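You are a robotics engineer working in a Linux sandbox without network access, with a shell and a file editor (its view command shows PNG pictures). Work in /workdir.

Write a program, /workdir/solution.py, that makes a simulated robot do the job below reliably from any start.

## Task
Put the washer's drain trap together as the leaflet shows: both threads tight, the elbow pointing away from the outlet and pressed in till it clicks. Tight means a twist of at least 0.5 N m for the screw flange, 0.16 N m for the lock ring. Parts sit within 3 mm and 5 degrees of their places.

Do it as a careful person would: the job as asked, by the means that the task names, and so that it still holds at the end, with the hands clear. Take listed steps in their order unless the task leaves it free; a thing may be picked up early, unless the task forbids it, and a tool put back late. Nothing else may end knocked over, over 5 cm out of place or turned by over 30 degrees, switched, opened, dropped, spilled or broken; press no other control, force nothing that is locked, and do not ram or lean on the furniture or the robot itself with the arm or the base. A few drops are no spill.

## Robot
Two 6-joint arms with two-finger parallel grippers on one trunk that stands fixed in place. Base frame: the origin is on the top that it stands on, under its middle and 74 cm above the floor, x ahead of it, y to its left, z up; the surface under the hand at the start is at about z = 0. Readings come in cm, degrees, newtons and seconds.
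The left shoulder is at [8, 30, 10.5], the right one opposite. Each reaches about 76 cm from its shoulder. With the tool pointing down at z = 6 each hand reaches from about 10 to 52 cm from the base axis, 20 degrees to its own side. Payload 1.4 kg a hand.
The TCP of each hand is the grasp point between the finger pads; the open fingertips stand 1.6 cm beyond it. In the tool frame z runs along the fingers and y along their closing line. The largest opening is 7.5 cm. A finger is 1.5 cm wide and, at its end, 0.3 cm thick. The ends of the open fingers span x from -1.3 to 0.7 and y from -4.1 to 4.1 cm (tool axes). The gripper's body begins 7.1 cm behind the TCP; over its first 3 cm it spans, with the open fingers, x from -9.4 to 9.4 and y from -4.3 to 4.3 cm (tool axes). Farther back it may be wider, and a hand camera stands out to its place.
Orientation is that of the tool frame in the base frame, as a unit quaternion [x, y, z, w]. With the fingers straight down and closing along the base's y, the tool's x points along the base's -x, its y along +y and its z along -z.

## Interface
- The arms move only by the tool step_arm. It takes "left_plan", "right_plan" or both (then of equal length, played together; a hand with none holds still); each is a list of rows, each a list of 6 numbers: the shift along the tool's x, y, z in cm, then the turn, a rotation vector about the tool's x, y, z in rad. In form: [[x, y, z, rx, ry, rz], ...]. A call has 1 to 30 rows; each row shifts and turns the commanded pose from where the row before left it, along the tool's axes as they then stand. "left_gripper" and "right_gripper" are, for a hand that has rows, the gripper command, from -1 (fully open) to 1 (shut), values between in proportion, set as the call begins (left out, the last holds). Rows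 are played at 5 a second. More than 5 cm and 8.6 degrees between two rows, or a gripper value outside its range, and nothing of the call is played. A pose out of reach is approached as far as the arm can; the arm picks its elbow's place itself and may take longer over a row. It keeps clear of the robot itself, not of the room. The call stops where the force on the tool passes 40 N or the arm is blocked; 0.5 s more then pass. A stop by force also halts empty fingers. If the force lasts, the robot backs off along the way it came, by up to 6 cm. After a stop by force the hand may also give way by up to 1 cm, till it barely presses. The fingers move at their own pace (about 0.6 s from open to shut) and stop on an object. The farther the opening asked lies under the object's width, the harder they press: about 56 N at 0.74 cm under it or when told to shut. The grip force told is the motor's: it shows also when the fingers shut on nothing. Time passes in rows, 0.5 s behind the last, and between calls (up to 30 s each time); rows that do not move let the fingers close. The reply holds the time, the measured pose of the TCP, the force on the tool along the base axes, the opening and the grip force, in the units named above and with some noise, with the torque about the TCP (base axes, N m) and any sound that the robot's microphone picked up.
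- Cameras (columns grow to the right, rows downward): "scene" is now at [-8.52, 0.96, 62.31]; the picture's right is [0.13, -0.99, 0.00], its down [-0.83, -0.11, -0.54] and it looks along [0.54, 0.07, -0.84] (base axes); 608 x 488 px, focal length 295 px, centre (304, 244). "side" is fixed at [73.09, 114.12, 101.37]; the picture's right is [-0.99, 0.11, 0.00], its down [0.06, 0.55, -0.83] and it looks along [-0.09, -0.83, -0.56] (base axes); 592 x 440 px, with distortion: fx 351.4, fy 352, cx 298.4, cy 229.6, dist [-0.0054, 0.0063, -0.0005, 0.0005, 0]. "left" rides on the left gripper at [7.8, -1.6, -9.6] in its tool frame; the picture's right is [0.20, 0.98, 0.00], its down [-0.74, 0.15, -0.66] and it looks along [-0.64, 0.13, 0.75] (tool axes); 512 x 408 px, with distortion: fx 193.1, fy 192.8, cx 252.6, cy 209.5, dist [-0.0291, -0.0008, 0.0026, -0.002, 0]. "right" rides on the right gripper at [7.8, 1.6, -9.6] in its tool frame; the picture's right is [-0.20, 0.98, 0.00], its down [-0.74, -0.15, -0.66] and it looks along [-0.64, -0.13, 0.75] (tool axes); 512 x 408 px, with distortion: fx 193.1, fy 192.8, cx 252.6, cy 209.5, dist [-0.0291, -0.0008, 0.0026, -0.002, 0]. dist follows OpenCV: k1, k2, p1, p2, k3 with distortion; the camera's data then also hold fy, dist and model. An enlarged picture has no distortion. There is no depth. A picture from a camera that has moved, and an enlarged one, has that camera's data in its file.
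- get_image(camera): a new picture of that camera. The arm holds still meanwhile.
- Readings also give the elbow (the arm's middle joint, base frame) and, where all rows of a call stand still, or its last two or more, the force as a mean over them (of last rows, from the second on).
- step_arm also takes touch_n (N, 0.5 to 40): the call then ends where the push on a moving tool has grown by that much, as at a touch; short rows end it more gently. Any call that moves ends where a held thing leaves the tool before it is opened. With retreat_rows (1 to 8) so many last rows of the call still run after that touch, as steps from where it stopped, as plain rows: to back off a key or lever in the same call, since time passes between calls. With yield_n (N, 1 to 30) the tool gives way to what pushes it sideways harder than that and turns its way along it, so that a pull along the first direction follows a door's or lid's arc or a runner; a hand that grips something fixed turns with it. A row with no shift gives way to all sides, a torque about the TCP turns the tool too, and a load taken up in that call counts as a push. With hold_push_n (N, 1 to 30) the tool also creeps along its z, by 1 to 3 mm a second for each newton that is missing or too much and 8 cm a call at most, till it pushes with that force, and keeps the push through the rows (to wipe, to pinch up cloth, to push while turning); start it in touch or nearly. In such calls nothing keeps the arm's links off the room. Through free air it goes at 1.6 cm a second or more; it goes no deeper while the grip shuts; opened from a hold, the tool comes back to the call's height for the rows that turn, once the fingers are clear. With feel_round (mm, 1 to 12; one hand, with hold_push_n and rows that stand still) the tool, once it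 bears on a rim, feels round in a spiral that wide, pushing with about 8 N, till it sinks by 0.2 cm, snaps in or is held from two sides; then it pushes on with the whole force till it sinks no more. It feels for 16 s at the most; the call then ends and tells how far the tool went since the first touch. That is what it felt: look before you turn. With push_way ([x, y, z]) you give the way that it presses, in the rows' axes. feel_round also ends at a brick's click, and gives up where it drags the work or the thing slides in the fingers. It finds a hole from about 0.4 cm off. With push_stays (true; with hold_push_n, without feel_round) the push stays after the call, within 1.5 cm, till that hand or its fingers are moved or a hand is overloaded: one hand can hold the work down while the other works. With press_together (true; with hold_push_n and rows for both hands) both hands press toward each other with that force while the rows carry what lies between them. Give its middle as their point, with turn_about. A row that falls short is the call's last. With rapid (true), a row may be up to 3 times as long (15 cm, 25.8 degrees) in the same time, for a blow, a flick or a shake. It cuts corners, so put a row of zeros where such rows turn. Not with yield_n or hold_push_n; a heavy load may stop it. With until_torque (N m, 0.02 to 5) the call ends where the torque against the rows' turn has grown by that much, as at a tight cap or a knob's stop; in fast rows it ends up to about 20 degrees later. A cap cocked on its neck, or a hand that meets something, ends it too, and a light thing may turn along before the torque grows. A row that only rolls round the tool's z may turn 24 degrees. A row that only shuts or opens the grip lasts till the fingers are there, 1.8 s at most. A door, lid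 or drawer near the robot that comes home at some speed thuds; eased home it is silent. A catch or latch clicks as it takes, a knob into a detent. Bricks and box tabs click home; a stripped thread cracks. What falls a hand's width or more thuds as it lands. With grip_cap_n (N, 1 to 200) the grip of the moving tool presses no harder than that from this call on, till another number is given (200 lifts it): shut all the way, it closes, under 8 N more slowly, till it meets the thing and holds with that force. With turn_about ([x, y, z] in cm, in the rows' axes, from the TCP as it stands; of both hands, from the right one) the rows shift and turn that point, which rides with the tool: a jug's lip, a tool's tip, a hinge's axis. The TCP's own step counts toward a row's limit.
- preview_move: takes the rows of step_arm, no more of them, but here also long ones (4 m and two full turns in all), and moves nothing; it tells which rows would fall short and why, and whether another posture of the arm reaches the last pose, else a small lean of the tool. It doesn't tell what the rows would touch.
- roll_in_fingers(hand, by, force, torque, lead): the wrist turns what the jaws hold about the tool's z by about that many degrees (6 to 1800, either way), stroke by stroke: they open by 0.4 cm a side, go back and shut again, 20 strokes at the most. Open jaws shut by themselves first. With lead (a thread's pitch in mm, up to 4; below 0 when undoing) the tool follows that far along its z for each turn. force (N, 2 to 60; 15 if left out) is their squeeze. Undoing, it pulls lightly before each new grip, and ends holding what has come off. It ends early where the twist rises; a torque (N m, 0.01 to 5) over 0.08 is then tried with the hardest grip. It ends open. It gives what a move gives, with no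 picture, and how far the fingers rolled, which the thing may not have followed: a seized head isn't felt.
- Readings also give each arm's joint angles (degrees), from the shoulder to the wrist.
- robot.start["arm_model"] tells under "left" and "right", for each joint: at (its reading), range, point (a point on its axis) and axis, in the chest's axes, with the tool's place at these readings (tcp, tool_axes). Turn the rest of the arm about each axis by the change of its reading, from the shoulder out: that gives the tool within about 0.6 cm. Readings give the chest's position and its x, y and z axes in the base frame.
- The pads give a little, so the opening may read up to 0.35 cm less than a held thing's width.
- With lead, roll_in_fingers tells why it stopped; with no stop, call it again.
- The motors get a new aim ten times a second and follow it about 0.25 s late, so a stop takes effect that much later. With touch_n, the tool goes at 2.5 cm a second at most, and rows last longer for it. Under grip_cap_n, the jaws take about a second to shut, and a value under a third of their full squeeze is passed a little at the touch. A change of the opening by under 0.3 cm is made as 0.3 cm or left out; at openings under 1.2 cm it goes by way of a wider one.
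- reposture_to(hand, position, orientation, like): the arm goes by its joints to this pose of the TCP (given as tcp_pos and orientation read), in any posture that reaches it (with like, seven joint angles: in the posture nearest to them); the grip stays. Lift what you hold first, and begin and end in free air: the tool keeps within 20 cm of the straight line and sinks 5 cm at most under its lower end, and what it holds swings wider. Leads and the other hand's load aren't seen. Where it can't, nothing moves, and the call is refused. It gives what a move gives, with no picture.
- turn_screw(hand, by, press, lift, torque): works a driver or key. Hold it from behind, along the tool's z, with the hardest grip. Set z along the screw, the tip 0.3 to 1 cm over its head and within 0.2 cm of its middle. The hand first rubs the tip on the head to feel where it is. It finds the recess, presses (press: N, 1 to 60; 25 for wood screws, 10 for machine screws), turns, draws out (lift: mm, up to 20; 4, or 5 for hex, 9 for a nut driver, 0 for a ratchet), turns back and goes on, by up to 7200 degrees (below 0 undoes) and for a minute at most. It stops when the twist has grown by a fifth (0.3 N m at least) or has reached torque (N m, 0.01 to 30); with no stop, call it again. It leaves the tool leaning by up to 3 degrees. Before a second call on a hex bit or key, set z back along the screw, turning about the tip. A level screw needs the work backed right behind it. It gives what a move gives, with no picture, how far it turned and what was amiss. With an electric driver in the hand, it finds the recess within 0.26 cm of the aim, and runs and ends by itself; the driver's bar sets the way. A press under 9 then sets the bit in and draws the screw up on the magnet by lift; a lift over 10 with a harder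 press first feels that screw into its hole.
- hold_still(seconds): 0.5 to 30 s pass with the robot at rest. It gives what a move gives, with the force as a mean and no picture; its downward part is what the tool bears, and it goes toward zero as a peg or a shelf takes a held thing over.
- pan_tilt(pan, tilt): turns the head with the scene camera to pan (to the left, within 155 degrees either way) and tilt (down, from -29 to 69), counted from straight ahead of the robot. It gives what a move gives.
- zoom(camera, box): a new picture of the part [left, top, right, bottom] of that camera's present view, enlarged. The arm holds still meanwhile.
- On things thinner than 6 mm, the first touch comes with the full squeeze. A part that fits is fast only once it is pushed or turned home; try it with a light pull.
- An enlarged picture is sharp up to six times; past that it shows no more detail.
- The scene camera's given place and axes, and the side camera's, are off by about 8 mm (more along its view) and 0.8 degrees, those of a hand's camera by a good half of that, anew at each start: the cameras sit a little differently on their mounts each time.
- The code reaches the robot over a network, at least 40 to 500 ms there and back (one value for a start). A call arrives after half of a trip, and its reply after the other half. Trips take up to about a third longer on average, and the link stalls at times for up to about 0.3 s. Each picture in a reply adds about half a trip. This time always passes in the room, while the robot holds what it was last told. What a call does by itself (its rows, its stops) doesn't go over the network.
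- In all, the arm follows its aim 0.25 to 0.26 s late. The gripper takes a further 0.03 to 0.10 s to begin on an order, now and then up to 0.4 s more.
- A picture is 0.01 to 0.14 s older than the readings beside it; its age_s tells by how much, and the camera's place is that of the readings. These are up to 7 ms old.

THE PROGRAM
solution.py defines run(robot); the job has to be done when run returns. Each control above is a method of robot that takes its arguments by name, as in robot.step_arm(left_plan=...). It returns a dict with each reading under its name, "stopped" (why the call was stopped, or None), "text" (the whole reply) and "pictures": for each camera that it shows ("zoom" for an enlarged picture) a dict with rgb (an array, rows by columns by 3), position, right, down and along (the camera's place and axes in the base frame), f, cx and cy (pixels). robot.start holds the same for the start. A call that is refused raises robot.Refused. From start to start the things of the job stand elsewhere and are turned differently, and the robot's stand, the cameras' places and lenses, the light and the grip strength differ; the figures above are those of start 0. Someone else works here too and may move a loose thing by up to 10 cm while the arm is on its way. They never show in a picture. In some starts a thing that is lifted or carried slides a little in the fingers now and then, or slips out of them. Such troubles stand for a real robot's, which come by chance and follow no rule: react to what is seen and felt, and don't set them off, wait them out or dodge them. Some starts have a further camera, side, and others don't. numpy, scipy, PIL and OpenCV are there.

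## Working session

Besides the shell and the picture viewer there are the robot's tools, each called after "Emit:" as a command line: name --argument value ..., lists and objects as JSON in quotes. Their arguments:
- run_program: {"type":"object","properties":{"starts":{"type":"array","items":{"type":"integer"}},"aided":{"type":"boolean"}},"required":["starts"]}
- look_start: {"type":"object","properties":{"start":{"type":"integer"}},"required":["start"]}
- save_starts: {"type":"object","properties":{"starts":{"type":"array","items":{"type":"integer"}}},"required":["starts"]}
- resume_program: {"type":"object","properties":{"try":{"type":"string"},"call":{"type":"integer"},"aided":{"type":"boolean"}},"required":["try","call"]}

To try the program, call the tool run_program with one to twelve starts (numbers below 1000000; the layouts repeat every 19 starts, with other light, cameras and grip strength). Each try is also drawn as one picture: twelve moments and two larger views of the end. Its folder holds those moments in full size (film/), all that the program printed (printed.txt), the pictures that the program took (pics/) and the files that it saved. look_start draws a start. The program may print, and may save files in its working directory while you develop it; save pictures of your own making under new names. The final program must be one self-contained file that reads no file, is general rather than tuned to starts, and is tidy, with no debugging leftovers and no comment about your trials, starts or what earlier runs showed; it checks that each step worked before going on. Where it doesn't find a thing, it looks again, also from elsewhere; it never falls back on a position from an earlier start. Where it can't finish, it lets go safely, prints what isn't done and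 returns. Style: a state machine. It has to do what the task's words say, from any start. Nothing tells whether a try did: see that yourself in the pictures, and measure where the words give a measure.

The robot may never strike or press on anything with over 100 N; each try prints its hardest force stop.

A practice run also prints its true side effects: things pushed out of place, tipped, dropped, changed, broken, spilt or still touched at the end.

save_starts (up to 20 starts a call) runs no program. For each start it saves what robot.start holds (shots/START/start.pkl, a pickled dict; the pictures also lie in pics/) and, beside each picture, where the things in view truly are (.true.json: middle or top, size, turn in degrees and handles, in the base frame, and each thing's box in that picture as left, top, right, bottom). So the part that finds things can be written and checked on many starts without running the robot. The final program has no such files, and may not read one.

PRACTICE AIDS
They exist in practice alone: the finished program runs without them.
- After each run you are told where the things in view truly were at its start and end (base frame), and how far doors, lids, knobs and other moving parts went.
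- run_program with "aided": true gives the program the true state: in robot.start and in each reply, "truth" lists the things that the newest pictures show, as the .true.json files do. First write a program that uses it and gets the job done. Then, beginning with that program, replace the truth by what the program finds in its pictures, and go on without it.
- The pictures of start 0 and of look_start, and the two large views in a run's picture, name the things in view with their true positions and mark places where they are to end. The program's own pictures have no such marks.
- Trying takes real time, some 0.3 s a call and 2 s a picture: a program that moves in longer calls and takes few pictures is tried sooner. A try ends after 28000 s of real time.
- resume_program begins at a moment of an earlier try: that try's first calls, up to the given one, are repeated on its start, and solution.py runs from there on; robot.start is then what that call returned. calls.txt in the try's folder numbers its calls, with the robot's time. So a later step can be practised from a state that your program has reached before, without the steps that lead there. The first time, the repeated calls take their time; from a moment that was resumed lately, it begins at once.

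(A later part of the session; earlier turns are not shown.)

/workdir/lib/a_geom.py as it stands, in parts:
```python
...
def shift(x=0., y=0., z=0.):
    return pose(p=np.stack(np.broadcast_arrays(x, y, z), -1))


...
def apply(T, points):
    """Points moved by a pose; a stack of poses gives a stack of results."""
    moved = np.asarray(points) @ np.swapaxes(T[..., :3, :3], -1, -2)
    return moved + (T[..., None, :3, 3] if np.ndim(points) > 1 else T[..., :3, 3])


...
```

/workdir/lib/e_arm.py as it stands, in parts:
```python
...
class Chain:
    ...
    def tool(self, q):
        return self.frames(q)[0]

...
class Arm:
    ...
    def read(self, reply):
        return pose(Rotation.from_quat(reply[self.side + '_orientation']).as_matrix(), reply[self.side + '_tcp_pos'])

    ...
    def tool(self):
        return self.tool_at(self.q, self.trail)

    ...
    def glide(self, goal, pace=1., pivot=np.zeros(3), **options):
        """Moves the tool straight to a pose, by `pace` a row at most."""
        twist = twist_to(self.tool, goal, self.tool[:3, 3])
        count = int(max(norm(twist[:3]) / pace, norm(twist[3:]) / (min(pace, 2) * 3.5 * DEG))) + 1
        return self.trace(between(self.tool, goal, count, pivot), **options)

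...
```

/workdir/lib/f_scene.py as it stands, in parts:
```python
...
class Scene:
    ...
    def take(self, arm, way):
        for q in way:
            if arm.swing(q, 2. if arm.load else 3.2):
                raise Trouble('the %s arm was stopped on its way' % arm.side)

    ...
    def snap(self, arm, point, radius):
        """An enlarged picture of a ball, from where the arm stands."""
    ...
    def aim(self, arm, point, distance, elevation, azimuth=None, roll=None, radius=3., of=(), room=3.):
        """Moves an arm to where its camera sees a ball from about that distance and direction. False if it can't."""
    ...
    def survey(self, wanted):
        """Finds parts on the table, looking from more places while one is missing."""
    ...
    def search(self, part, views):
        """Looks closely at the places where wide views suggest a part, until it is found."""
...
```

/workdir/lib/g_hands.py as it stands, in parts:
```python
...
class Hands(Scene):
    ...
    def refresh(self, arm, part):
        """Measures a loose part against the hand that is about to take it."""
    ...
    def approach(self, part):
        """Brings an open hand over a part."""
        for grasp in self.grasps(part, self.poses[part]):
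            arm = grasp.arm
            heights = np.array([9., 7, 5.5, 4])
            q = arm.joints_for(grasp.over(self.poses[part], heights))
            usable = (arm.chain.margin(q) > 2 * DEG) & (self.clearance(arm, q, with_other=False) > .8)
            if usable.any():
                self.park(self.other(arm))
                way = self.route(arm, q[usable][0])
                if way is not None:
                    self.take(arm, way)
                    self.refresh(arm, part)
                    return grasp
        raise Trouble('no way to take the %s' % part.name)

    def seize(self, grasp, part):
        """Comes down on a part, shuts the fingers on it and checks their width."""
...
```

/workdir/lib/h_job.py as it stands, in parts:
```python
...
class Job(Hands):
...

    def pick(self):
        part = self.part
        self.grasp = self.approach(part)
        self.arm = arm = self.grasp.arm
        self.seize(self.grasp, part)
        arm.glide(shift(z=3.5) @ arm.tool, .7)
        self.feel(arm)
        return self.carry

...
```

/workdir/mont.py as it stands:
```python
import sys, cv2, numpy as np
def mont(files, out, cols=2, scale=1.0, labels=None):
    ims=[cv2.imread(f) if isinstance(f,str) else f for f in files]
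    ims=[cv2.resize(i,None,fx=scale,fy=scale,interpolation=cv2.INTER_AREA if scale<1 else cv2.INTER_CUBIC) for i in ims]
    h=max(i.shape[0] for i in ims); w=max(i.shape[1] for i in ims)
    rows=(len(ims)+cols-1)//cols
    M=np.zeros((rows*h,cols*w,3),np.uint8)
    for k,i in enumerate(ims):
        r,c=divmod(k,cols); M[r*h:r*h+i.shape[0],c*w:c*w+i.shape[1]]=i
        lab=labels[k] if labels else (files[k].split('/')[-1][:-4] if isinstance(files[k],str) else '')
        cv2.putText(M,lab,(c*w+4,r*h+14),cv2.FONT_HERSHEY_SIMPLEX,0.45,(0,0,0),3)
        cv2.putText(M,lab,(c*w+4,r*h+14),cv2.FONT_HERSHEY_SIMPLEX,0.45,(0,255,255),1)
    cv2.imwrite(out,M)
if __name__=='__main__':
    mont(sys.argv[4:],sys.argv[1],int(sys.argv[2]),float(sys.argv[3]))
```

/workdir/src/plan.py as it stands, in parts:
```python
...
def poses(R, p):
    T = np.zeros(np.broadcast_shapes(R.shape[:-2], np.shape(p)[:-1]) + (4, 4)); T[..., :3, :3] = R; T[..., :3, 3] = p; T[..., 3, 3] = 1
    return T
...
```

Emit:
resume_program --try "016_start0" --call 77 --aided true

```text
start 0: the program ran to its end; ended at 142 s after 5 calls; force stops 0; side effects: none; picture: runs/017_start0/film.png
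truly, at the start (base frame, cm): water seal cup middle [44.9, -10.6, 3.7], turned 0.0 degrees; flange gasket middle [40.0, 28.0, 2.4], turned -90.0 degrees; odour pipe middle [40.5, -20.3, 5.6], turned -37.0 degrees; lint basket middle [25.0, 19.5, 3.6], turned -90.0 degrees; rubber bush middle [13.9, 19.7, 1.1], turned -38.0 degrees; screw flange middle [28.5, -15.8, 3.3], turned -90.0 degrees; lock ring middle [21.9, 32.3, 2.6], turned -96.0 degrees; hose elbow middle [16.3, 5.0, 1.7], turned 36.0 degrees; yellow t-shirt middle [35.0, -48.1, 0.2], its own corners (two of the hem, then the upper outer ends) [[51.7, -25.0, 0.2], [18.4, -25.0, 0.2], [9.8, -59.6, 0.3], [60.2, -59.6, 0.3]], the middle of its top edge [35.0, -68.4, 0.2], 100% lying open; trap pot middle [36.5, 7.6, 5.5], turned -90.0 degrees; trap board middle [34.5, 7.0, 1.5], turned -90.0 degrees; trap leaflet middle [62.7, 10.8, 13.3], turned -94.0 degrees
truly, at the end (base frame, cm): water seal cup middle [38.4, -5.6, 3.7], turned 0.0 degrees; flange gasket middle [40.0, 28.0, 2.4], turned -90.0 degrees; odour pipe middle [40.5, -20.3, 5.6], turned -37.0 degrees; lint basket middle [25.0, 19.5, 3.6], turned -90.0 degrees; rubber bush middle [13.9, 19.7, 1.1], turned -38.0 degrees; screw flange middle [28.5, -15.8, 3.3], turned -90.0 degrees; lock ring middle [21.9, 32.3, 2.6], turned -96.0 degrees; hose elbow middle [16.3, 5.0, 1.7], turned 36.0 degrees; trap pot middle [36.5, 7.6, 5.5], turned -90.0 degrees; trap board middle [34.5, 7.0, 1.5], turned -90.0 degrees; trap leaflet middle [62.7, 10.8, 13.3], turned -94.0 degrees; yellow t-shirt middle [35.0, -48.1, 0.2], its own corners (two of the hem, then the upper outer ends) [[51.7, -25.0, 0.2], [18.4, -25.0, 0.2], [9.8, -59.6, 0.3], [60.2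, -59.6, 0.3]], the middle of its top edge [35.0, -68.4, 0.2], 100% lying open
```

```bash
cd /workdir; cut -c1-260 runs/017_start0/out.txt; sed -n 70,90p runs/016_start0/calls.txt | cut -c1-200; grep -c . runs/016_start0/calls.txt; tail -5 runs/016_start0/out.txt
```

```text
== #77 cup pick cpu1
  #78 l n12  tool(-12.38 29.40 29.08 t136.0@20 y22) w7.50 g0 F[ 0.  -2.2 -3.3] M[ 0.01 -0.1   0.07] 
  #79 r n1  tool(7.44 -18.20 15.52 t155.1@31 y30) w7.48 g0 F[6.2 3.9 2.7] M[0.01 0.09 0.05] 
  #80 fit cup v1 s0.61 e62 sh1.00 (9.13 -17.32 1.11 t0.9@-164 y0) c[  9.09 -17.34   3.91] from(8.39 -17.72 0.86 t0.4@43 y0) TRUE [  8.4 -17.6   3.7] t0 y0.0
  #81 r n6 open7.4  tool(8.28 -17.91 9.63 t152.8@29 y28) w7.48 g0 F[ 1.1 -0.2  2.2] M[0.01 0.06 0.05] 
  #82 fit cup v1 s0.07 e-25 sh0.99 (9.21 -16.36 1.42 t5.5@54 y-0) c[  9.37 -16.14   4.21] from(9.13 -17.32 1.11 t0.9@-164 y0) TRUE [  1.9 -12.6   3.7] t0 y0.0
Traceback (most recent call last):
  File "/workdir/harness.py", line 51, in drive
    state=state()
  File "/workdir/lib/h_job.py", line 37, in pick
    self.seize(self.grasp, part)
    ~~~~~~~~~~^^^^^^^^^^^^^^^^^^
  File "/workdir/lib/g_hands.py", line 119, in seize
    self.refresh(arm, part)
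    ~~~~~~~~~~~~^^^^^^^^^^^
  File "/workdir/lib/g_hands.py", line 96, in refresh
    raise Missing('the %s is not where it was' % part.name)
g_hands.Missing: the cup is not where it was

REPORT cup 8.61 t0/0; gasket 0.15 t0/0; flange 0.32 t0/0; pipe 0.13 t0/0; basket 0.24 t1/0; lock ring 0.48 t1/0; bush 0.07 t1/0; elbow 0.21 t96/97 cpu2
70 123.8 s step_arm
71 123.8 s zoom
72 127.9 s step_arm
73 128.0 s zoom
74 130.9 s step_arm
75 130.9 s zoom
76 135.2 s step_arm
77 135.3 s zoom
77
  #77 fit elbow v1 s0.31 e7 sh1.00 (-22.96 -1.92 -0.13 t16.2@-23 y28) c[-20.37  -1.23   2.43] from(-23.36 -1.71 0.41 t18.0@-7 y23) TRUE [-20.2  -2.    1.7] t97 y36.0
  #77 fit elbow v1 s0.49 e32 sh1.00 (-23.59 -0.69 1.99 t96.4@-53 y35) c[-20.1   -1.86   1.58] from(-23.95 -0.93 1.38 t79.0@-45 y45) TRUE [-20.2  -2.    1.7] t97 y36.0
  #77 fit elbow v1 s0.29 e5 sh1.00 (-18.12 -7.56 1.12 t81.2@130 y37) c[-18.42  -3.9    1.68] from(-16.89 -1.08 1.70 t87.6@-136 y119) TRUE [-20.2  -2.    1.7] t97 y36.0
== #77 cup pick cpu39
REPORT cup 0.11 t0/0; gasket 0.15 t0/0; flange 0.32 t0/0; pipe 0.13 t0/0; basket 0.24 t1/0; lock ring 0.48 t1/0; bush 0.07 t1/0; elbow 0.21 t96/97 cpu39
```

```bash
cd /workdir; python - <<'E'
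p='lib/h_job.py'; s=open(p).read()
s=s.replace("""    def pick(self):
        part = self.part
        self.grasp = self.approach(part)
        self.arm = arm = self.grasp.arm
        self.seize(self.grasp, part)
""","""    def find_again(self):
        arm, part = self.arm, self.part
        last = apply(self.poses.pop(part), part.centre)
        arm.glide(shift(z=max(13 - arm.tool[2, 3], 1)) @ arm.tool, 1.5)
        self.keep_above = 11.
        if self.aim(arm, last, 30, 70 * DEG, radius=8, of=[STATION] + PARTS):
            self.search(part, [self.snap(arm, last, 18)])
        if part not in self.poses:
            self.survey([part])
        self.keep_above = 0.
        return self.pick

    def pick(self):
        part = self.part
        self.grasp = self.approach(part)
        self.arm = arm = self.grasp.arm
        try:
            self.refresh(arm, part)
            self.seize(self.grasp, part)
        except Missing:
            return self.find_again
""")
open(p,'w').write(s)
p='lib/g_hands.py'; s=open(p).read()
s=s.replace("""                    self.take(arm, way)
                    self.refresh(arm, part)
""","""                    self.take(arm, way)
""")
open(p,'w').write(s)
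E
```

```text
(no output)
```

Emit:
resume_program --try "016_start0" --call 77 --aided true

```text
start 0: the program ran to its end; ended at 308 s after 168 calls; force stops 0; side effects: dt lid is still touched; picture: runs/018_start0/film.png
truly, at the start (base frame, cm): water seal cup middle [44.9, -10.6, 3.7], turned 0.0 degrees; flange gasket middle [40.0, 28.0, 2.4], turned -90.0 degrees; odour pipe middle [40.5, -20.3, 5.6], turned -37.0 degrees; lint basket middle [25.0, 19.5, 3.6], turned -90.0 degrees; rubber bush middle [13.9, 19.7, 1.1], turned -38.0 degrees; screw flange middle [28.5, -15.8, 3.3], turned -90.0 degrees; lock ring middle [21.9, 32.3, 2.6], turned -96.0 degrees; hose elbow middle [16.3, 5.0, 1.7], turned 36.0 degrees; yellow t-shirt middle [35.0, -48.1, 0.2], its own corners (two of the hem, then the upper outer ends) [[51.7, -25.0, 0.2], [18.4, -25.0, 0.2], [9.8, -59.6, 0.3], [60.2, -59.6, 0.3]], the middle of its top edge [35.0, -68.4, 0.2], 100% lying open; trap pot middle [36.5, 7.6, 5.5], turned -90.0 degrees; trap board middle [34.5, 7.0, 1.5], turned -90.0 degrees; trap leaflet middle [62.7, 10.8, 13.3], turned -94.0 degrees
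truly, at the end (base frame, cm): water seal cup middle [36.5, 7.0, 6.3], turned 10.0 degrees; flange gasket middle [36.3, 7.0, 10.2], turned -48.0 degrees; odour pipe middle [40.5, -20.3, 5.6], turned -37.0 degrees; lint basket middle [25.0, 19.5, 3.6], turned -90.0 degrees; rubber bush middle [13.9, 19.7, 1.1], turned -38.0 degrees; screw flange middle [36.4, 6.7, 14.3], turned -72.0 degrees; lock ring middle [21.9, 32.3, 2.6], turned -96.0 degrees; hose elbow middle [16.3, 5.0, 1.7], turned 36.0 degrees; trap pot middle [36.5, 7.6, 5.5], turned -90.0 degrees; trap board middle [34.5, 7.0, 1.5], turned -90.0 degrees; trap leaflet middle [62.7, 10.8, 13.3], turned -94.0 degrees
```

```bash
cd /workdir; grep -v 'fit station' runs/018_start0/out.txt | cut -c1-200
```

```text
== #77 cup pick cpu1
  #78 l n12  tool(-12.41 29.23 29.08 t135.9@20 y21) w7.50 g0 F[-0.1 -2.1 -3.4] M[-0.02 -0.08  0.05] 
  #79 r n1  tool(7.40 -18.22 15.43 t155.1@31 y31) w7.48 g0 F[5.6 3.6 2.3] M[0.01 0.08 0.05] 
  #80 fit cup v1 s0.61 e61 sh1.00 (9.14 -17.34 1.13 t1.0@-160 y0) c[  9.1  -17.36   3.93] from(8.39 -17.72 0.86 t0.4@43 y0) TRUE [  8.4 -17.6   3.7] t0 y0.0
  #81 r n6 open7.4  tool(8.28 -17.86 9.75 t152.7@30 y29) w7.48 g0 F[ 1.4 -0.2  1.9] M[-0.03  0.09  0.02] 
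  #82 fit cup v1 s0.08 e-24 sh1.00 (9.22 -16.42 1.43 t5.4@50 y-0) c[  9.39 -16.22   4.21] from(9.14 -17.34 1.13 t1.0@-160 y0) TRUE [  1.9 -12.6   3.7] t0 y0.0
== #82 cup find_again cpu1
  #83 r n3  tool(8.47 -17.68 12.58 t152.4@30 y29) w7.48 g0 F[-0.5  0.1 -2.6] M[ 0.04 -0.01  0.03] 
  #84 r n8  tool(7.15 -23.40 22.38 t145.7@68 y152) w7.48 g0 F[-7.4  0.4 -4.6] M[-0.07 -0.1   0.03] 
  #86 r n13  tool(-0.53 -14.25 15.80 t168.1@36 y7) w7.48 g0 F[3.6 3.7 2.3] M[ 0.02  0.07 -0.02] 
  #87 fit cup v1 s0.63 e63 sh1.00 (1.89 -12.81 0.83 t0.6@42 y0) c[  1.92 -12.79   3.63] from(1.93 -12.80 0.90 t0.0@0 y0) TRUE [  1.9 -12.6   3.7] t0 y0.0
  #87 fit cup v1 s0.45 e12 sh1.00 (0.60 -14.96 5.44 t116.9@59 y154) c[  1.89 -12.82   4.17] from(-0.09 -14.83 5.34 t108.0@45 y135) TRUE [  1.9 -12.6   3.7] t0 y0.0
  #87 fit cup v1 s0.67 e24 sh1.00 (1.91 -12.78 6.63 t179.7@-45 y91) c[  1.92 -12.79   3.83] from(2.06 -12.63 6.50 t180.0@-90 y0) TRUE [  1.9 -12.6   3.7] t0 y0.0
== #87 cup pick cpu3
  #88 r n15  tool(-12.70 -43.49 30.04 t133.2@-21 y-24) w7.48 g0 F[0.8 1.  2.8] M[-0.01  0.06  0.01] 
  #89 l n22  tool(1.52 -11.91 16.09 t157.6@-51 y-52) w7.50 g0 F[-6.2  6.9 -3.9] M[ 0.12 -0.02  0.07] 
  #90 fit cup v1 s0.62 e66 sh1.00 (1.76 -12.81 0.94 t0.4@37 y0) c[  1.78 -12.8    3.74] from(1.89 -12.81 0.83 t0.6@42 y0) TRUE [  1.9 -12.6   3.7] t0 y0.0
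  #91 l n7 open7.4  tool(1.56 -12.11 9.52 t158.4@-51 y-53) w7.50 g0 F[ 6.1 -5.6  2.7] M[ 0.04  0.06 -0.09] 
  #92 fit cup v1 s0.57 e51 sh1.00 (1.96 -12.83 0.91 t0.4@67 y0) c[  1.97 -12.81   3.71] from(1.76 -12.81 0.94 t0.4@37 y0) TRUE [  1.9 -12.6   3.7] t0 y0.0
  #93 l n2  tool(1.66 -12.26 8.62 t157.9@-51 y-52) w7.50 g0 F[ 5.5 -5.2  2. ] M[ 0.06  0.05 -0.06] 
  #94 l n1  tool(1.72 -12.33 8.22 t157.7@-51 y-52) w7.50 g0 F[ 2.8 -0.4 -0.1] M[ 0.01  0.05 -0.03] 
  #95 l n3  tool(1.71 -12.34 7.47 t157.6@-51 y-52) w7.50 g0 F[-0.2  0.3  1.5] M[ 0.04  0.02 -0.05] 
  #96 l n1  tool(1.82 -12.45 7.01 t157.7@-51 y-52) w7.50 g0 F[-0.1  0.5  2.2] M[ 0.03  0.05 -0.02] 
  #97 l n1  tool(1.81 -12.48 6.95 t157.8@-51 y-52) w7.50 g0 F[ 1.9 -0.7  1.8] M[-0.01  0.03 -0.05] 
  #98 l n1  tool(1.76 -12.53 6.94 t157.8@-51 y-52) w7.50 g0 F[ 1.7 -1.2  2.2] M[ 0.04  0.02 -0.02] 
  #99 l n1  tool(1.51 -12.28 6.57 t158.5@-51 y-52) w7.50 g0 F[ 2.9 -3.   2.4] M[ 0.    0.04 -0.02] 
  #100 l n1  tool(1.53 -12.32 6.58 t158.4@-51 y-52) w7.50 g0 F[-3.9  4.3 -1.7] M[-0.05 -0.01 -0.01] 
  #101 l n1  tool(1.65 -12.47 6.75 t158.1@-51 y-52) w7.50 g0 F[-3.9  4.  -2.9] M[-0.04 -0.01 -0.01] 
  #102 l n1  tool(1.64 -12.48 6.76 t158.0@-51 y-52) w7.50 g0 F[-3.   2.4 -1.8] M[-0.1  -0.01  0.  ] 
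  #103 l n1  tool(1.59 -12.43 6.75 t158.2@-51 y-52) w7.50 g0 F[-1.8  2.1 -2.1] M[-0.09  0.    0.01] 
  #104 l n4 open0.0 {'grip_cap_n': 15} tool(1.56 -12.37 6.75 t158.4@-51 y-52) w5.63 g12 F[ 1.8 -1.9  0.2] M[-0.03  0.02  0.01] 
  #105 l n6  tool(1.59 -12.33 10.07 t158.2@-51 y-52) w5.63 g12 F[-5.7  5.9 -3.2] M[-0.08  0.    0.01] 
  #106 fit cup v1 s0.51 e37 sh0.92 (1.90 -12.74 4.28 t0.7@48 y0) c[  1.92 -12.72   7.08] from(2.00 -12.79 4.24 t0.5@85 y0) TRUE [  1.9 -12.5   7.1] t0 y0.0
== #106 cup carry cpu4
  #107 l n5  tool(2.92 -8.98 18.28 t150.2@-46 y-44) w5.63 g13 F[-0.6 -0.6 -3. ] M[-0.03 -0.07  0.09] 
  #108 l n5  tool(-0.26 0.20 18.17 t158.0@-40 y-39) w5.63 g13 F[ 4.1 -4.1  1.8] M[-0.06 -0.02 -0.04] 
  #109 fit cup v1 s0.53 e40 sh0.92 (0.11 -0.07 12.30 t0.1@156 y9) c[ 0.11 -0.07 15.1 ] from(0.14 -0.14 12.34 t0.4@132 y9) TRUE [ 0.   0.1 15.1] t0 y10.0
  #110 r n14  tool(-5.94 -12.14 20.63 t133.3@58 y50) w7.48 g0 F[ 0.6 -0.3  2.7] M[-0.04  0.04 -0.09] 
== #110 cup align cpu5
  #112 fit cup v2 s0.45 e36 sh0.92 (-0.06 0.12 12.26 t0.5@-13 y9) c[-0.04  0.11 15.06] from(0.11 -0.07 12.30 t0.1@156 y9) TRUE [-0.1  0.2 15. ] t0 y10.0
  #113 l n2  tool(-0.24 0.41 17.35 t158.5@-39 y-37) w5.63 g13 F[ 5.3 -3.2  1.1] M[ 0.02  0.05 -0.04] 
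  #114 l n1  tool(-0.27 0.07 17.37 t157.8@-39 y-37) w5.63 g13 F[ 2.2 -1.5  1.5] M[ 0.03  0.07 -0.05] 
  #115 l n1  tool(-0.23 0.01 17.16 t157.8@-39 y-37) w5.63 g12 F[ 2.9 -1.7  3.4] M[ 0.02  0.06 -0.02] 
  #116 l n1  tool(-0.23 -0.00 17.00 t157.8@-39 y-38) w5.63 g12 F[ 3.4 -2.3  2.7] M[-0.02  0.   -0.02] 
  #117 l n1  tool(-0.18 0.06 16.98 t157.9@-38 y-36) w5.63 g12 F[ 0.8 -0.9  0.6] M[-0.04  0.02 -0.03] 
  #118 l n1  tool(-0.16 0.06 16.96 t157.9@-38 y-36) w5.63 g12 F[ 4.6 -2.5  2.3] M[-0.01 -0.02  0.02] 
  #119 l n1  tool(-0.21 0.11 16.83 t158.1@-38 y-36) w5.63 g13 F[ 5.  -3.5  2.2] M[-0.04  0.01 -0.03] 
  #120 l n1  tool(-0.24 0.14 16.84 t158.1@-38 y-36) w5.63 g12 F[ 4.2 -3.5  2.3] M[-0.03 -0.03  0.03] 
  #121 l n1  tool(-0.34 0.20 17.33 t157.3@-38 y-36) w5.63 g13 F[ 2.3 -1.6  1. ] M[-0.01 -0.02  0.  ] 
  #123 fit cup v2 s0.47 e39 sh0.92 (0.08 -0.05 11.63 t0.8@161 y10) c[ 0.05 -0.03 14.43] from(-0.00 0.03 11.55 t0.6@159 y10) TRUE [ 0.   0.  14.4] t1 y11.0
  #124 l n2  tool(-0.38 0.32 16.61 t158.2@-38 y-36) w5.63 g13 F[-0.2 -0.9  2.1] M[0.09 0.02 0.06] 
  #125 l n1  tool(-0.28 0.11 16.15 t158.5@-39 y-38) w5.63 g13 F[-1.1 -1.2  0.7] M[0.02 0.02 0.09] 
  #126 l n1  tool(-0.16 0.15 16.12 t158.6@-40 y-39) w5.63 g12 F[-1.7 -0.2  0. ] M[0.02 0.   0.06] 
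  #127 l n1  tool(-0.14 0.13 16.12 t158.5@-40 y-39) w5.63 g13 F[ 0.8 -0.3  0.4] M[-0.02 -0.03  0.02] 
  #128 l n1  tool(-0.14 0.13 16.11 t158.5@-40 y-39) w5.63 g13 F[ 0.2 -1.   0.8] M[-0.02 -0.07  0.  ] 
  #129 l n1  tool(-0.18 0.16 16.15 t158.5@-40 y-39) w5.63 g13 F[ 0.1 -1.5 -0.1] M[ 0.   -0.08  0.  ] 
  #130 l n1  tool(-0.33 0.27 16.08 t158.9@-40 y-39) w5.63 g13 F[-0.3  0.5 -1.2] M[-0.06 -0.04 -0.01] 
  #131 l n1  tool(-0.40 0.33 16.05 t159.2@-40 y-39) w5.63 g12 F[-1.3 -0.9 -0.1] M[ 0.   -0.04  0.  ] 
  #132 l n1  tool(-0.42 0.34 16.07 t159.1@-40 y-39) w5.63 g12 F[-1.8  1.8 -2.3] M[ 0.    0.01 -0.02] 
  #134 fit cup v2 s0.48 e43 sh0.92 (-0.15 0.19 10.37 t1.1@-35 y10) c[-0.1   0.15 13.17] from(-0.18 0.17 10.37 t1.0@-23 y10) TRUE [-0.2  0.2 13.1] t1 y10.0
  #135 l n1  tool(-0.32 0.29 16.29 t158.8@-40 y-39) w5.63 g12 F[-4.3  2.5 -3.6] M[-0.01 -0.03  0.03] 
  #136 l n1  tool(-0.22 0.21 16.29 t158.8@-39 y-39) w5.63 g12 F[-4.6  4.  -3.7] M[-0.01 -0.02  0.  ] 
  #137 l n1  tool(-0.21 0.22 16.31 t158.7@-39 y-39) w5.63 g13 F[-4.2  3.1 -4. ] M[ 0.01 -0.04  0.  ] 
  #138 l n1  tool(-0.17 0.16 15.96 t159.3@-40 y-39) w5.63 g12 F[-3.3  3.  -3.4] M[ 0.04 -0.09  0.04] 
  #139 l n1  tool(-0.16 0.15 15.89 t159.4@-40 y-39) w5.63 g12 F[-1.2  0.4 -2.5] M[ 0.   -0.03  0.02] 
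  #140 l n1  tool(-0.18 0.14 15.93 t159.3@-40 y-39) w5.63 g12 F[ 0.9  0.3 -1.2] M[-0.05  0.02  0.  ] 
  #141 l n1  tool(-0.18 0.14 15.92 t159.4@-40 y-40) w5.63 g12 F[ 1.4  0.5 -1.7] M[-0.04  0.   -0.04] 
  #142 l n1  tool(-0.18 0.14 15.96 t159.3@-40 y-40) w5.63 g13 F[ 1.9 -1.3 -0.6] M[-0.01 -0.06  0.  ] 
  #144 fit cup v2 s0.47 e42 sh0.92 (0.10 -0.03 10.35 t1.1@-29 y10) c[ 0.14 -0.05 13.15] from(0.05 0.00 10.26 t1.2@-31 y10) TRUE [ 0.1  0.  13.1] t1 y10.0
  #145 l n1  tool(-0.17 0.14 16.16 t159.0@-40 y-40) w5.63 g12 F[ 1.9 -0.9 -1.8] M[-0.06 -0.06  0.05] 
== #145 cup insert cpu8
  #146 l n11  tool(-0.29 0.27 10.82 t158.7@-39 y-38) w5.63 g13 F[ 5.4 -2.7  1.4] M[ 0.03  0.03 -0.06] 
  #147 l n1  tool(-0.21 0.19 10.38 t158.4@-39 y-38) w5.63 g13 F[ 4.2 -2.8  1.3] M[-0.01  0.04 -0.04] 
  #148 l n1  tool(-0.19 0.14 10.33 t158.3@-39 y-38) w5.63 g13 F[ 3.1 -1.4  1.2] M[0.01 0.01 0.  ] 
  #149 l n1  tool(-0.22 0.09 10.33 t158.3@-39 y-38) w5.63 g12 F[ 5.1 -2.5  0.6] M[ 0.06 -0.02  0.  ] 
  #150 l n1  tool(-0.23 0.07 10.33 t158.3@-39 y-38) w5.63 g12 F[ 3.9 -1.7 -0.1] M[-0.02 -0.04  0.03] 
  #151 l n1  tool(-0.22 0.06 10.42 t158.1@-39 y-38) w5.63 g13 F[ 4.  -2.4  0.3] M[-0.01 -0.03  0.  ] 
  #152 l n1  tool(-0.35 0.14 10.67 t157.8@-39 y-38) w5.63 g13 F[ 4.9 -3.1  1.3] M[-0.02  0.   -0.01] 
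  #153 l n1  tool(-0.49 0.23 10.52 t158.1@-39 y-38) w5.63 g13 F[ 3.6 -2.   1.6] M[0.   0.01 0.04] 
  #154 l n1  tool(-0.52 0.24 10.52 t158.1@-39 y-39) w5.63 g12 F[ 1.7 -1.8  1. ] M[0.03 0.1  0.01] 
  #156 fit cup v2 s0.46 e29 sh0.74 (-0.10 0.02 4.87 t0.1@166 y10) c[-0.11  0.02  7.67] from(-0.22 0.06 4.83 t0.1@48 y10) TRUE [-0.1  0.   7.5] t1 y11.0
  #157 l n1  tool(-0.41 0.17 10.43 t157.9@-39 y-38) w5.63 g13 F[-2.2  1.2  0.9] M[0.   0.1  0.03] 
  #158 l n1  tool(-0.32 0.13 9.96 t158.5@-39 y-38) w5.63 g12 F[-1.2  1.1 -0.3] M[ 0.01  0.09 -0.02] 
  #159 l n1  tool(-0.26 0.10 9.95 t158.3@-39 y-38) w5.63 g13 F[ 0.7 -0.5  1.5] M[-0.04  0.06  0.03] 
  #160 l n1  tool(-0.27 0.11 9.89 t158.3@-39 y-38) w5.63 g12 F[ 1.  -2.   1.7] M[ 0.    0.05 -0.02] 
  #161 l n1  tool(-0.31 0.15 9.82 t158.5@-39 y-38) w5.63 g13 F[ 2.2 -1.4  1.9] M[-0.03  0.01 -0.05] 
  #162 l n1  tool(-0.30 0.15 9.80 t158.5@-39 y-38) w5.63 g13 F[ 0.5 -0.1 -0.2] M[-0.04 -0.04 -0.01] 
  #163 l n1  tool(-0.35 0.19 9.78 t158.7@-39 y-37) w5.63 g13 F[-0.3  0.1 -1.2] M[-0.05 -0.06  0.02] 
  #164 l n3  tool(-0.44 0.25 9.30 t158.3@-40 y-40) w5.63 g12 F[ 2.7 -3.6  3. ] M[0.13 0.11 0.03] 
  #166 fit cup v2 s0.44 e24 sh0.68 (-0.01 -0.04 3.64 t0.5@137 y10) c[-0.03 -0.02  6.44] from(-0.06 0.02 3.68 t0.2@46 y10) TRUE [-0.1  0.   6.3] t0 y10.0
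== #166 cup let_go cpu9
  #167 l n1 open6.4  tool(-0.31 0.17 9.32 t158.0@-40 y-40) w6.44 g0 F[ 3.1 -3.9  1.5] M[0.08 0.07 0.07] 
  #168 l n6  tool(-0.24 0.13 13.09 t157.9@-40 y-39) w6.44 g0 F[-1.2 -1.1 -3.3] M[-0.09 -0.03  0.04] 
== #168 cup check cpu9
  #170 fit cup v2 s0.58 e64 sh0.84 (-0.05 -0.09 3.64 t0.6@72 y10) c[-0.04 -0.06  6.44] from(0.00 0.00 3.50 t0.0@0 y10) TRUE [-0.1  0.   6.3] t0 y10.0
== #170 gasket pick cpu10
  #171 r n14  tool(-12.44 -43.59 29.85 t133.0@-20 y-24) w7.48 g0 F[-0.5  1.8 -3.6] M[-0.03 -0.1   0.1 ] 
  #172 l n2  tool(-0.66 2.32 17.93 t152.9@-45 y-44) w6.44 g0 F[-1.1 -1.2 -1.8] M[-0.02 -0.04  0.08] 
  #173 l n7  tool(-2.07 18.26 12.41 t170.7@-88 y-91) w6.44 g0 F[ 4.5 -2.1  2.1] M[ 0.05 -0.04  0.06] 
  #174 l n1  tool(-1.80 21.12 12.65 t170.7@-92 y-96) w6.44 g0 F[-0.5 -0.1 -3. ] M[ 0.03 -0.07  0.06] 
  #175 fit gasket v1 s0.74 e54 sh0.97 (3.57 21.16 2.05 t0.2@-60 y0) c[ 3.57 21.16  2.35] from(3.50 20.94 1.97 t0.4@-30 y0) TRUE [ 3.5 21.   2.4] t0 y-90.0
  #176 l n6 open2.4  tool(-1.59 21.45 7.05 t170.0@-89 y-87) w3.72 g0 F[-0.1 -1.4  1.8] M[0.08 0.06 0.06] 
  #177 fit gasket v1 s0.65 e38 sh0.82 (3.44 21.10 1.99 t0.5@-56 y0) c[ 3.44 21.1   2.29] from(3.57 21.16 2.05 t0.2@-60 y0) TRUE [ 3.5 21.   2.4] t0 y-90.0
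  #178 l n3  tool(-1.74 21.54 5.67 t170.0@-89 y-88) w2.52 g0 F[0.  1.8 2.3] M[-0.04  0.05 -0.08] 
  #179 l n1  tool(-1.81 21.27 5.37 t170.4@-91 y-93) w2.52 g0 F[1.  0.9 1.9] M[-0.01  0.01 -0.03] 
  #180 l n3  tool(-1.79 21.25 4.40 t170.3@-89 y-88) w2.52 g0 F[-0.3 -0.7  2.3] M[-0.05  0.07  0.  ] 
  #181 l n1  tool(-1.78 21.27 3.93 t170.4@-92 y-94) w2.52 g0 F[-0.8 -0.7  1.5] M[-0.02  0.07  0.01] 
  #182 l n1  tool(-1.78 21.28 3.91 t170.4@-92 y-94) w2.52 g0 F[0.4 0.3 1.3] M[-0.02  0.01  0.  ] 
  #183 l n1  tool(-1.79 21.31 3.89 t170.5@-92 y-94) w2.52 g0 F[ 1.3 -1.6  1.5] M[-0.01  0.    0.02] 
  #184 l n4 open0.0 {'grip_cap_n': 20} tool(-1.81 21.45 3.84 t170.5@-93 y-95) w0.73 g48 F[ 0.5 -1.3  2. ] M[ 0.06  0.04 -0.05] 
  #185 l n6  tool(-1.86 21.50 7.18 t170.5@-96 y-102) w0.73 g48 F[ 0.4 -1.1 -2.6] M[ 0.   -0.01  0.04] 
  #186 fit gasket v1 s0.75 e44 sh0.76 (3.41 21.21 5.40 t0.8@-41 y0) c[ 3.41 21.21  5.7 ] from(3.36 21.18 5.28 t1.0@-29 y0) TRUE [ 3.5 21.1  5.8] t0 y-89.0
== #186 gasket carry cpu11
  #187 l n9  tool(-0.96 8.57 14.74 t165.8@-59 y-47) w0.73 g48 F[-4.1  2.4 -3. ] M[-0.05 -0.05 -0.07] 
  #188 l n7  tool(-4.17 -3.11 13.93 t169.6@-55 y-58) w0.73 g47 F[-3.8  5.  -3.9] M[-0.08  0.03 -0.06] 
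  #189 fit gasket v1 s0.71 e41 sh0.76 (0.14 -0.13 12.17 t0.4@108 y38) c[ 0.14 -0.13 12.47] from(0.14 -0.13 12.14 t0.5@97 y38) TRUE [ 0.   0.  12.6] t0 y-50.0
== #189 gasket align cpu12
  #190 fit gasket v1 s0.72 e41 sh0.76 (0.12 0.07 12.29 t0.1@65 y38) c[ 0.12  0.07 12.59] from(0.14 -0.13 12.17 t0.4@108 y38) TRUE [ 0.   0.1 12.6] t0 y-49.0
  #191 l n2  tool(-3.97 -3.33 13.61 t169.2@-49 y-50) w0.73 g48 F[0.6 0.7 1.9] M[ 0.03  0.05 -0.06] 
  #192 l n1  tool(-4.18 -3.44 13.17 t170.0@-50 y-51) w0.73 g48 F[ 0.6 -0.4  1.8] M[-0.01  0.09  0.  ] 
  #193 l n1  tool(-4.22 -3.45 13.06 t170.1@-50 y-51) w0.73 g47 F[-0.9  0.6  0.2] M[-0.02  0.07 -0.02] 
  #194 l n1  tool(-4.21 -3.47 12.96 t170.2@-50 y-52) w0.73 g47 F[-1.2  2.2  2. ] M[-0.03  0.04  0.02] 
  #195 l n1  tool(-4.18 -3.43 12.91 t170.3@-49 y-50) w0.73 g47 F[-2.1  2.2 -1.3] M[-0.09  0.06  0.01] 
  #196 fit gasket v1 s0.70 e39 sh0.76 (0.11 -0.13 11.29 t0.6@-61 y40) c[ 0.11 -0.13 11.59] from(-0.03 -0.04 11.27 t0.6@-68 y40) TRUE [ 0.  -0.1 11.5] t1 y-47.0
  #197 l n1  tool(-4.10 -3.41 12.90 t170.4@-47 y-47) w0.73 g47 F[-0.2  0.6  1.6] M[0.03 0.03 0.  ] 
  #198 l n1  tool(-4.27 -3.23 12.18 t171.6@-47 y-47) w0.73 g47 F[ 0.3 -0.2  1.2] M[0.04 0.05 0.  ] 
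  #199 l n1  tool(-4.07 -3.44 12.13 t170.9@-47 y-47) w0.73 g47 F[ 1.5 -1.4  2. ] M[0.02 0.03 0.  ] 
  #200 l n1  tool(-4.05 -3.46 12.12 t170.8@-47 y-46) w0.73 g47 F[ 1.6 -1.   2. ] M[-0.02  0.02  0.01] 
  #201 l n1  tool(-4.04 -3.46 12.12 t170.8@-47 y-46) w0.73 g47 F[ 2.5 -2.8  2. ] M[0.04 0.03 0.  ] 
  #202 l n1  tool(-4.05 -3.45 12.05 t170.9@-47 y-46) w0.73 g48 F[ 2.3 -2.8  0.7] M[ 0.05  0.03 -0.03] 
  #203 l n1  tool(-4.06 -3.45 12.00 t171.0@-47 y-47) w0.73 g48 F[ 3.1 -3.9  1.6] M[-0.01  0.   -0.03] 
  #204 l n1  tool(-4.09 -3.42 11.98 t171.1@-47 y-47) w0.73 g48 F[ 2.1 -3.1  1.8] M[ 0.02 -0.01 -0.01] 
  #205 fit gasket v1 s0.59 e30 sh0.76 (0.12 -0.09 10.36 t1.2@-58 y40) c[ 0.12 -0.09 10.66] from(0.03 -0.02 10.33 t1.4@-53 y40) TRUE [ 0.  -0.1 10.6] t1 y-47.0
  #206 l n1  tool(-4.23 -3.29 11.82 t171.5@-47 y-47) w0.73 g47 F[ 5.1 -5.6  2.1] M[0.03 0.03 0.04] 
  #207 l n1  tool(-4.25 -3.27 11.85 t171.2@-47 y-47) w0.73 g48 F[ 3.4 -3.6  1.2] M[ 0.06  0.03 -0.01] 
  #208 l n1  tool(-4.17 -3.36 12.05 t170.6@-47 y-47) w0.73 g48 F[ 2.7 -3.4  0.8] M[0.04 0.01 0.01] 
  #209 l n1  tool(-4.11 -3.42 12.10 t170.4@-47 y-47) w0.73 g48 F[ 1.3 -1.3 -0.9] M[0.03 0.04 0.03] 
  #210 fit gasket v1 s0.67 e36 sh0.76 (0.16 -0.13 10.54 t0.4@-93 y40) c[ 0.16 -0.14 10.84] from(0.01 0.00 10.46 t0.6@-69 y40) TRUE [ 0.  -0.1 10.8] t0 y-47.0
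  #211 l n1  tool(-4.09 -3.43 12.12 t170.3@-47 y-46) w0.73 g47 F[ 0.9 -2.4  0.2] M[0.05 0.03 0.01] 
  #212 l n1  tool(-4.10 -3.42 12.10 t170.3@-47 y-47) w0.73 g47 F[ 3.2 -4.   2.2] M[ 0.01  0.03 -0.01] 
  #213 l n1  tool(-4.15 -3.37 12.05 t170.4@-47 y-46) w0.73 g48 F[ 4.1 -4.6  0.8] M[0.   0.01 0.05] 
  #214 l n1  tool(-4.14 -3.38 12.04 t170.4@-47 y-46) w0.73 g48 F[ 1.  -0.2 -0.3] M[-0.03 -0.05 -0.01] 
  #215 l n1  tool(-4.14 -3.37 12.05 t170.3@-47 y-46) w0.73 g47 F[ 1.5 -1.5 -0.5] M[-0.01 -0.05  0.  ] 
  #216 l n1  tool(-4.14 -3.37 12.05 t170.3@-47 y-46) w0.73 g47 F[ 2.4 -1.4  1.2] M[-0.02 -0.05 -0.02] 
  #217 l n1  tool(-4.14 -3.38 12.05 t170.3@-47 y-46) w0.73 g47 F[ 2.5 -2.7  0.8] M[-0.02  0.   -0.02] 
  #218 l n1  tool(-4.22 -3.29 12.06 t170.5@-47 y-46) w0.73 g47 F[-0.3  0.3 -0.1] M[ 0.01 -0.01  0.03] 
== #218 gasket insert cpu13
  #219 l n2  tool(-4.35 -3.29 11.70 t170.0@-49 y-50) w0.73 g47 F[ 3.2 -5.9  3.1] M[0.1  0.03 0.1 ] 
  #220 fit gasket v1 s0.68 e38 sh0.76 (-0.04 -0.06 10.04 t0.3@-6 y40) c[-0.04 -0.06 10.34] from(-0.12 0.02 10.08 t0.1@-77 y40) TRUE [-0.2  0.  10.3] t0 y-48.0
== #220 gasket let_go cpu14
  #221 l n1 open1.5  tool(-4.52 -3.60 11.73 t169.6@-55 y-62) w1.51 g0 F[ 2.6 -4.6  3.4] M[ 0.07 -0.01  0.01] 
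  #222 l n6  tool(-4.46 -3.59 15.90 t168.9@-55 y-61) w1.51 g0 F[-5.4  4.  -3.8] M[-0.06  0.    0.02] 
== #222 gasket check cpu14
  #223 fit gasket v1 s0.70 e49 sh0.96 (-0.05 -0.06 9.84 t1.7@-176 y40) c[-0.06 -0.07 10.14] from(0.00 0.00 9.80 t0.0@0 y40) TRUE [-0.2  0.  10.2] t2 y-48.0
== #223 flange pick cpu14
  #224 l n16  tool(-12.56 29.27 29.24 t136.2@20 y21) w1.51 g0 F[-0.1 -1.   3.6] M[ 0.01  0.08 -0.04] 
  #225 r n10  tool(-8.46 -23.32 13.89 t157.8@29 y26) w7.48 g0 F[ 0.  -0.2  2.8] M[-0.06  0.05  0.03] 
  #226 fit flange v1 s0.50 e59 sh1.00 (-7.91 -22.76 0.89 t0.5@-174 y-0) c[ -7.94 -22.77   3.29] from(-7.96 -23.13 0.81 t0.9@130 y-0) TRUE [ -8.  -22.8   3.3] t0 y-90.0
  #227 r n7 open7.1  tool(-8.40 -23.15 7.78 t157.6@29 y27) w7.08 g0 F[ 0.4 -0.7  1.7] M[-0.09  0.01  0.03] 
  #228 fit flange v1 s0.44 e36 sh1.00 (-7.76 -22.78 0.95 t1.0@-173 y-0) c[ -7.8  -22.79   3.34] from(-7.91 -22.76 0.89 t0.5@-174 y-0) TRUE [ -8.  -22.8   3.3] t0 y-90.0
  #229 r n3  tool(-8.27 -22.99 6.41 t157.2@29 y29) w7.08 g0 F[-1.1  1.3  2.4] M[-0.11  0.01 -0.07] 
  #230 r n3  tool(-8.27 -22.98 5.30 t157.1@30 y29) w7.08 g0 F[0.6 0.4 2.9] M[ 0.02  0.09 -0.03] 
  #231 r n1  tool(-8.21 -22.95 4.81 t157.4@30 y29) w7.08 g0 F[-0.1  0.6  3.3] M[ 0.03  0.11 -0.02] 
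  #232 r n1  tool(-8.19 -22.94 4.77 t157.4@30 y29) w7.08 g0 F[0.2 0.7 2.2] M[ 0.06  0.05 -0.04] 
  #233 r n1  tool(-8.11 -23.06 4.76 t157.3@29 y27) w7.08 g0 F[-1.1 -1.   1.2] M[ 0.06 -0.03 -0.01] 
  #234 r n1  tool(-8.07 -23.10 4.75 t157.4@28 y26) w7.08 g0 F[-0.7  0.3 -0.1] M[ 0.05 -0.04  0.04] 
  #235 r n1  tool(-8.14 -23.05 4.73 t157.4@28 y25) w7.08 g0 F[ 2.4 -0.4  0.4] M[ 0.06 -0.01 -0.01] 
  #236 r n1  tool(-8.17 -23.08 4.72 t157.4@28 y25) w7.08 g0 F[2.6 2.  0.4] M[ 0.01 -0.03 -0.04] 
  #237 r n1  tool(-8.15 -23.07 4.73 t157.4@28 y25) w7.08 g0 F[2.3 1.3 0.8] M[ 0.01 -0.01 -0.02] 
  #238 r n1  tool(-8.26 -23.02 4.81 t157.2@29 y27) w7.08 g0 F[3.1 3.5 1. ] M[-0.02 -0.02 -0.07] 
  #239 r n4 open0.0 {'grip_cap_n': 40} tool(-8.31 -22.96 4.83 t157.2@30 y28) w5.52 g33 F[3.4 2.8 0.7] M[-0.1   0.04  0.02] 
  #240 r n5  tool(-8.27 -23.24 7.90 t157.9@29 y27) w5.52 g34 F[ 1.   0.7 -3.8] M[ 0.   -0.04 -0.05] 
  #241 fit flange v1 s0.37 e21 sh0.95 (-7.91 -23.05 3.93 t0.7@50 y-0) c[ -7.89 -23.03   6.33] from(-7.76 -23.10 4.00 t0.6@132 y-0) TRUE [ -8.  -23.1   6.4] t1 y-90.0
== #241 flange carry cpu15
  #242 r n3  tool(-5.98 -20.63 11.72 t153.4@32 y31) w5.52 g34 F[-2.3 -2.3 -3.4] M[ 0.08 -0.01  0.08] 
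  #243 r n12  tool(-1.08 -2.16 18.14 t155.0@48 y45) w5.49 g32 F[-5.2 -5.7 -6.1] M[ 0.08 -0.04 -0.03] 
  #244 r n2  tool(-0.26 -0.74 15.56 t158.3@50 y48) w5.49 g32 F[-5.6 -8.3 -6.3] M[ 0.03 -0.1   0.03] 
  #245 fit flange v1 s0.35 e17 sh0.94 (0.03 -0.26 11.72 t0.7@38 y20) c[ 0.05 -0.25 14.12] from(0.06 -0.40 11.61 t0.9@69 y20) TRUE [-0.1 -0.3 14.1] t1 y-72.0
Traceback (most recent call last):
  File "/workdir/harness.py", line 51, in drive
    state=state()
  File "/workdir/lib/h_job.py", line 65, in carry
    self.feel(arm)
    ~~~~~~~~~^^^^^
  File "/workdir/lib/g_hands.py", line 140, in feel
    raise Missing('the %s is not in the fingers' % part.name)
g_hands.Missing: the flange is not in the fingers

REPORT cup 0.16 t0/0; gasket 0.17 t1/2; flange --; pipe 0.13 t0/0; basket 0.24 t1/0; lock ring 0.48 t1/0; bush 0.07 t1/0; elbow 0.21 t96/97 cpu16
```

```bash
cd /workdir/runs/018_start0/dbg; ls | tail -22; cd /workdir; python mont.py tmp/m.png 3 1 runs/018_start0/dbg/0210* runs/018_start0/dbg/0220* runs/018_start0/dbg/0223* runs/018_start0/dbg/0226* runs/018_start0/dbg/0241* runs/018_start0/dbg/0245*
```

```text
0144_013_cup_0.jpg
0144_013_cup_1.jpg
0156_014_cup_0.jpg
0156_014_cup_1.jpg
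0166_015_cup_0.jpg
0166_015_cup_1.jpg
0170_016_cup_0.jpg
0170_016_cup_1.jpg
0175_017_gasket_0.jpg
0177_018_gasket_0.jpg
0186_019_gasket_0.jpg
0189_020_gasket_0.jpg
0190_021_gasket_0.jpg
0196_022_gasket_0.jpg
0205_023_gasket_0.jpg
0210_024_gasket_0.jpg
0220_025_gasket_0.jpg
0223_026_gasket_0.jpg
0226_027_flange_0.jpg
0228_028_flange_0.jpg
0241_029_flange_0.jpg
0245_030_flange_0.jpg
```

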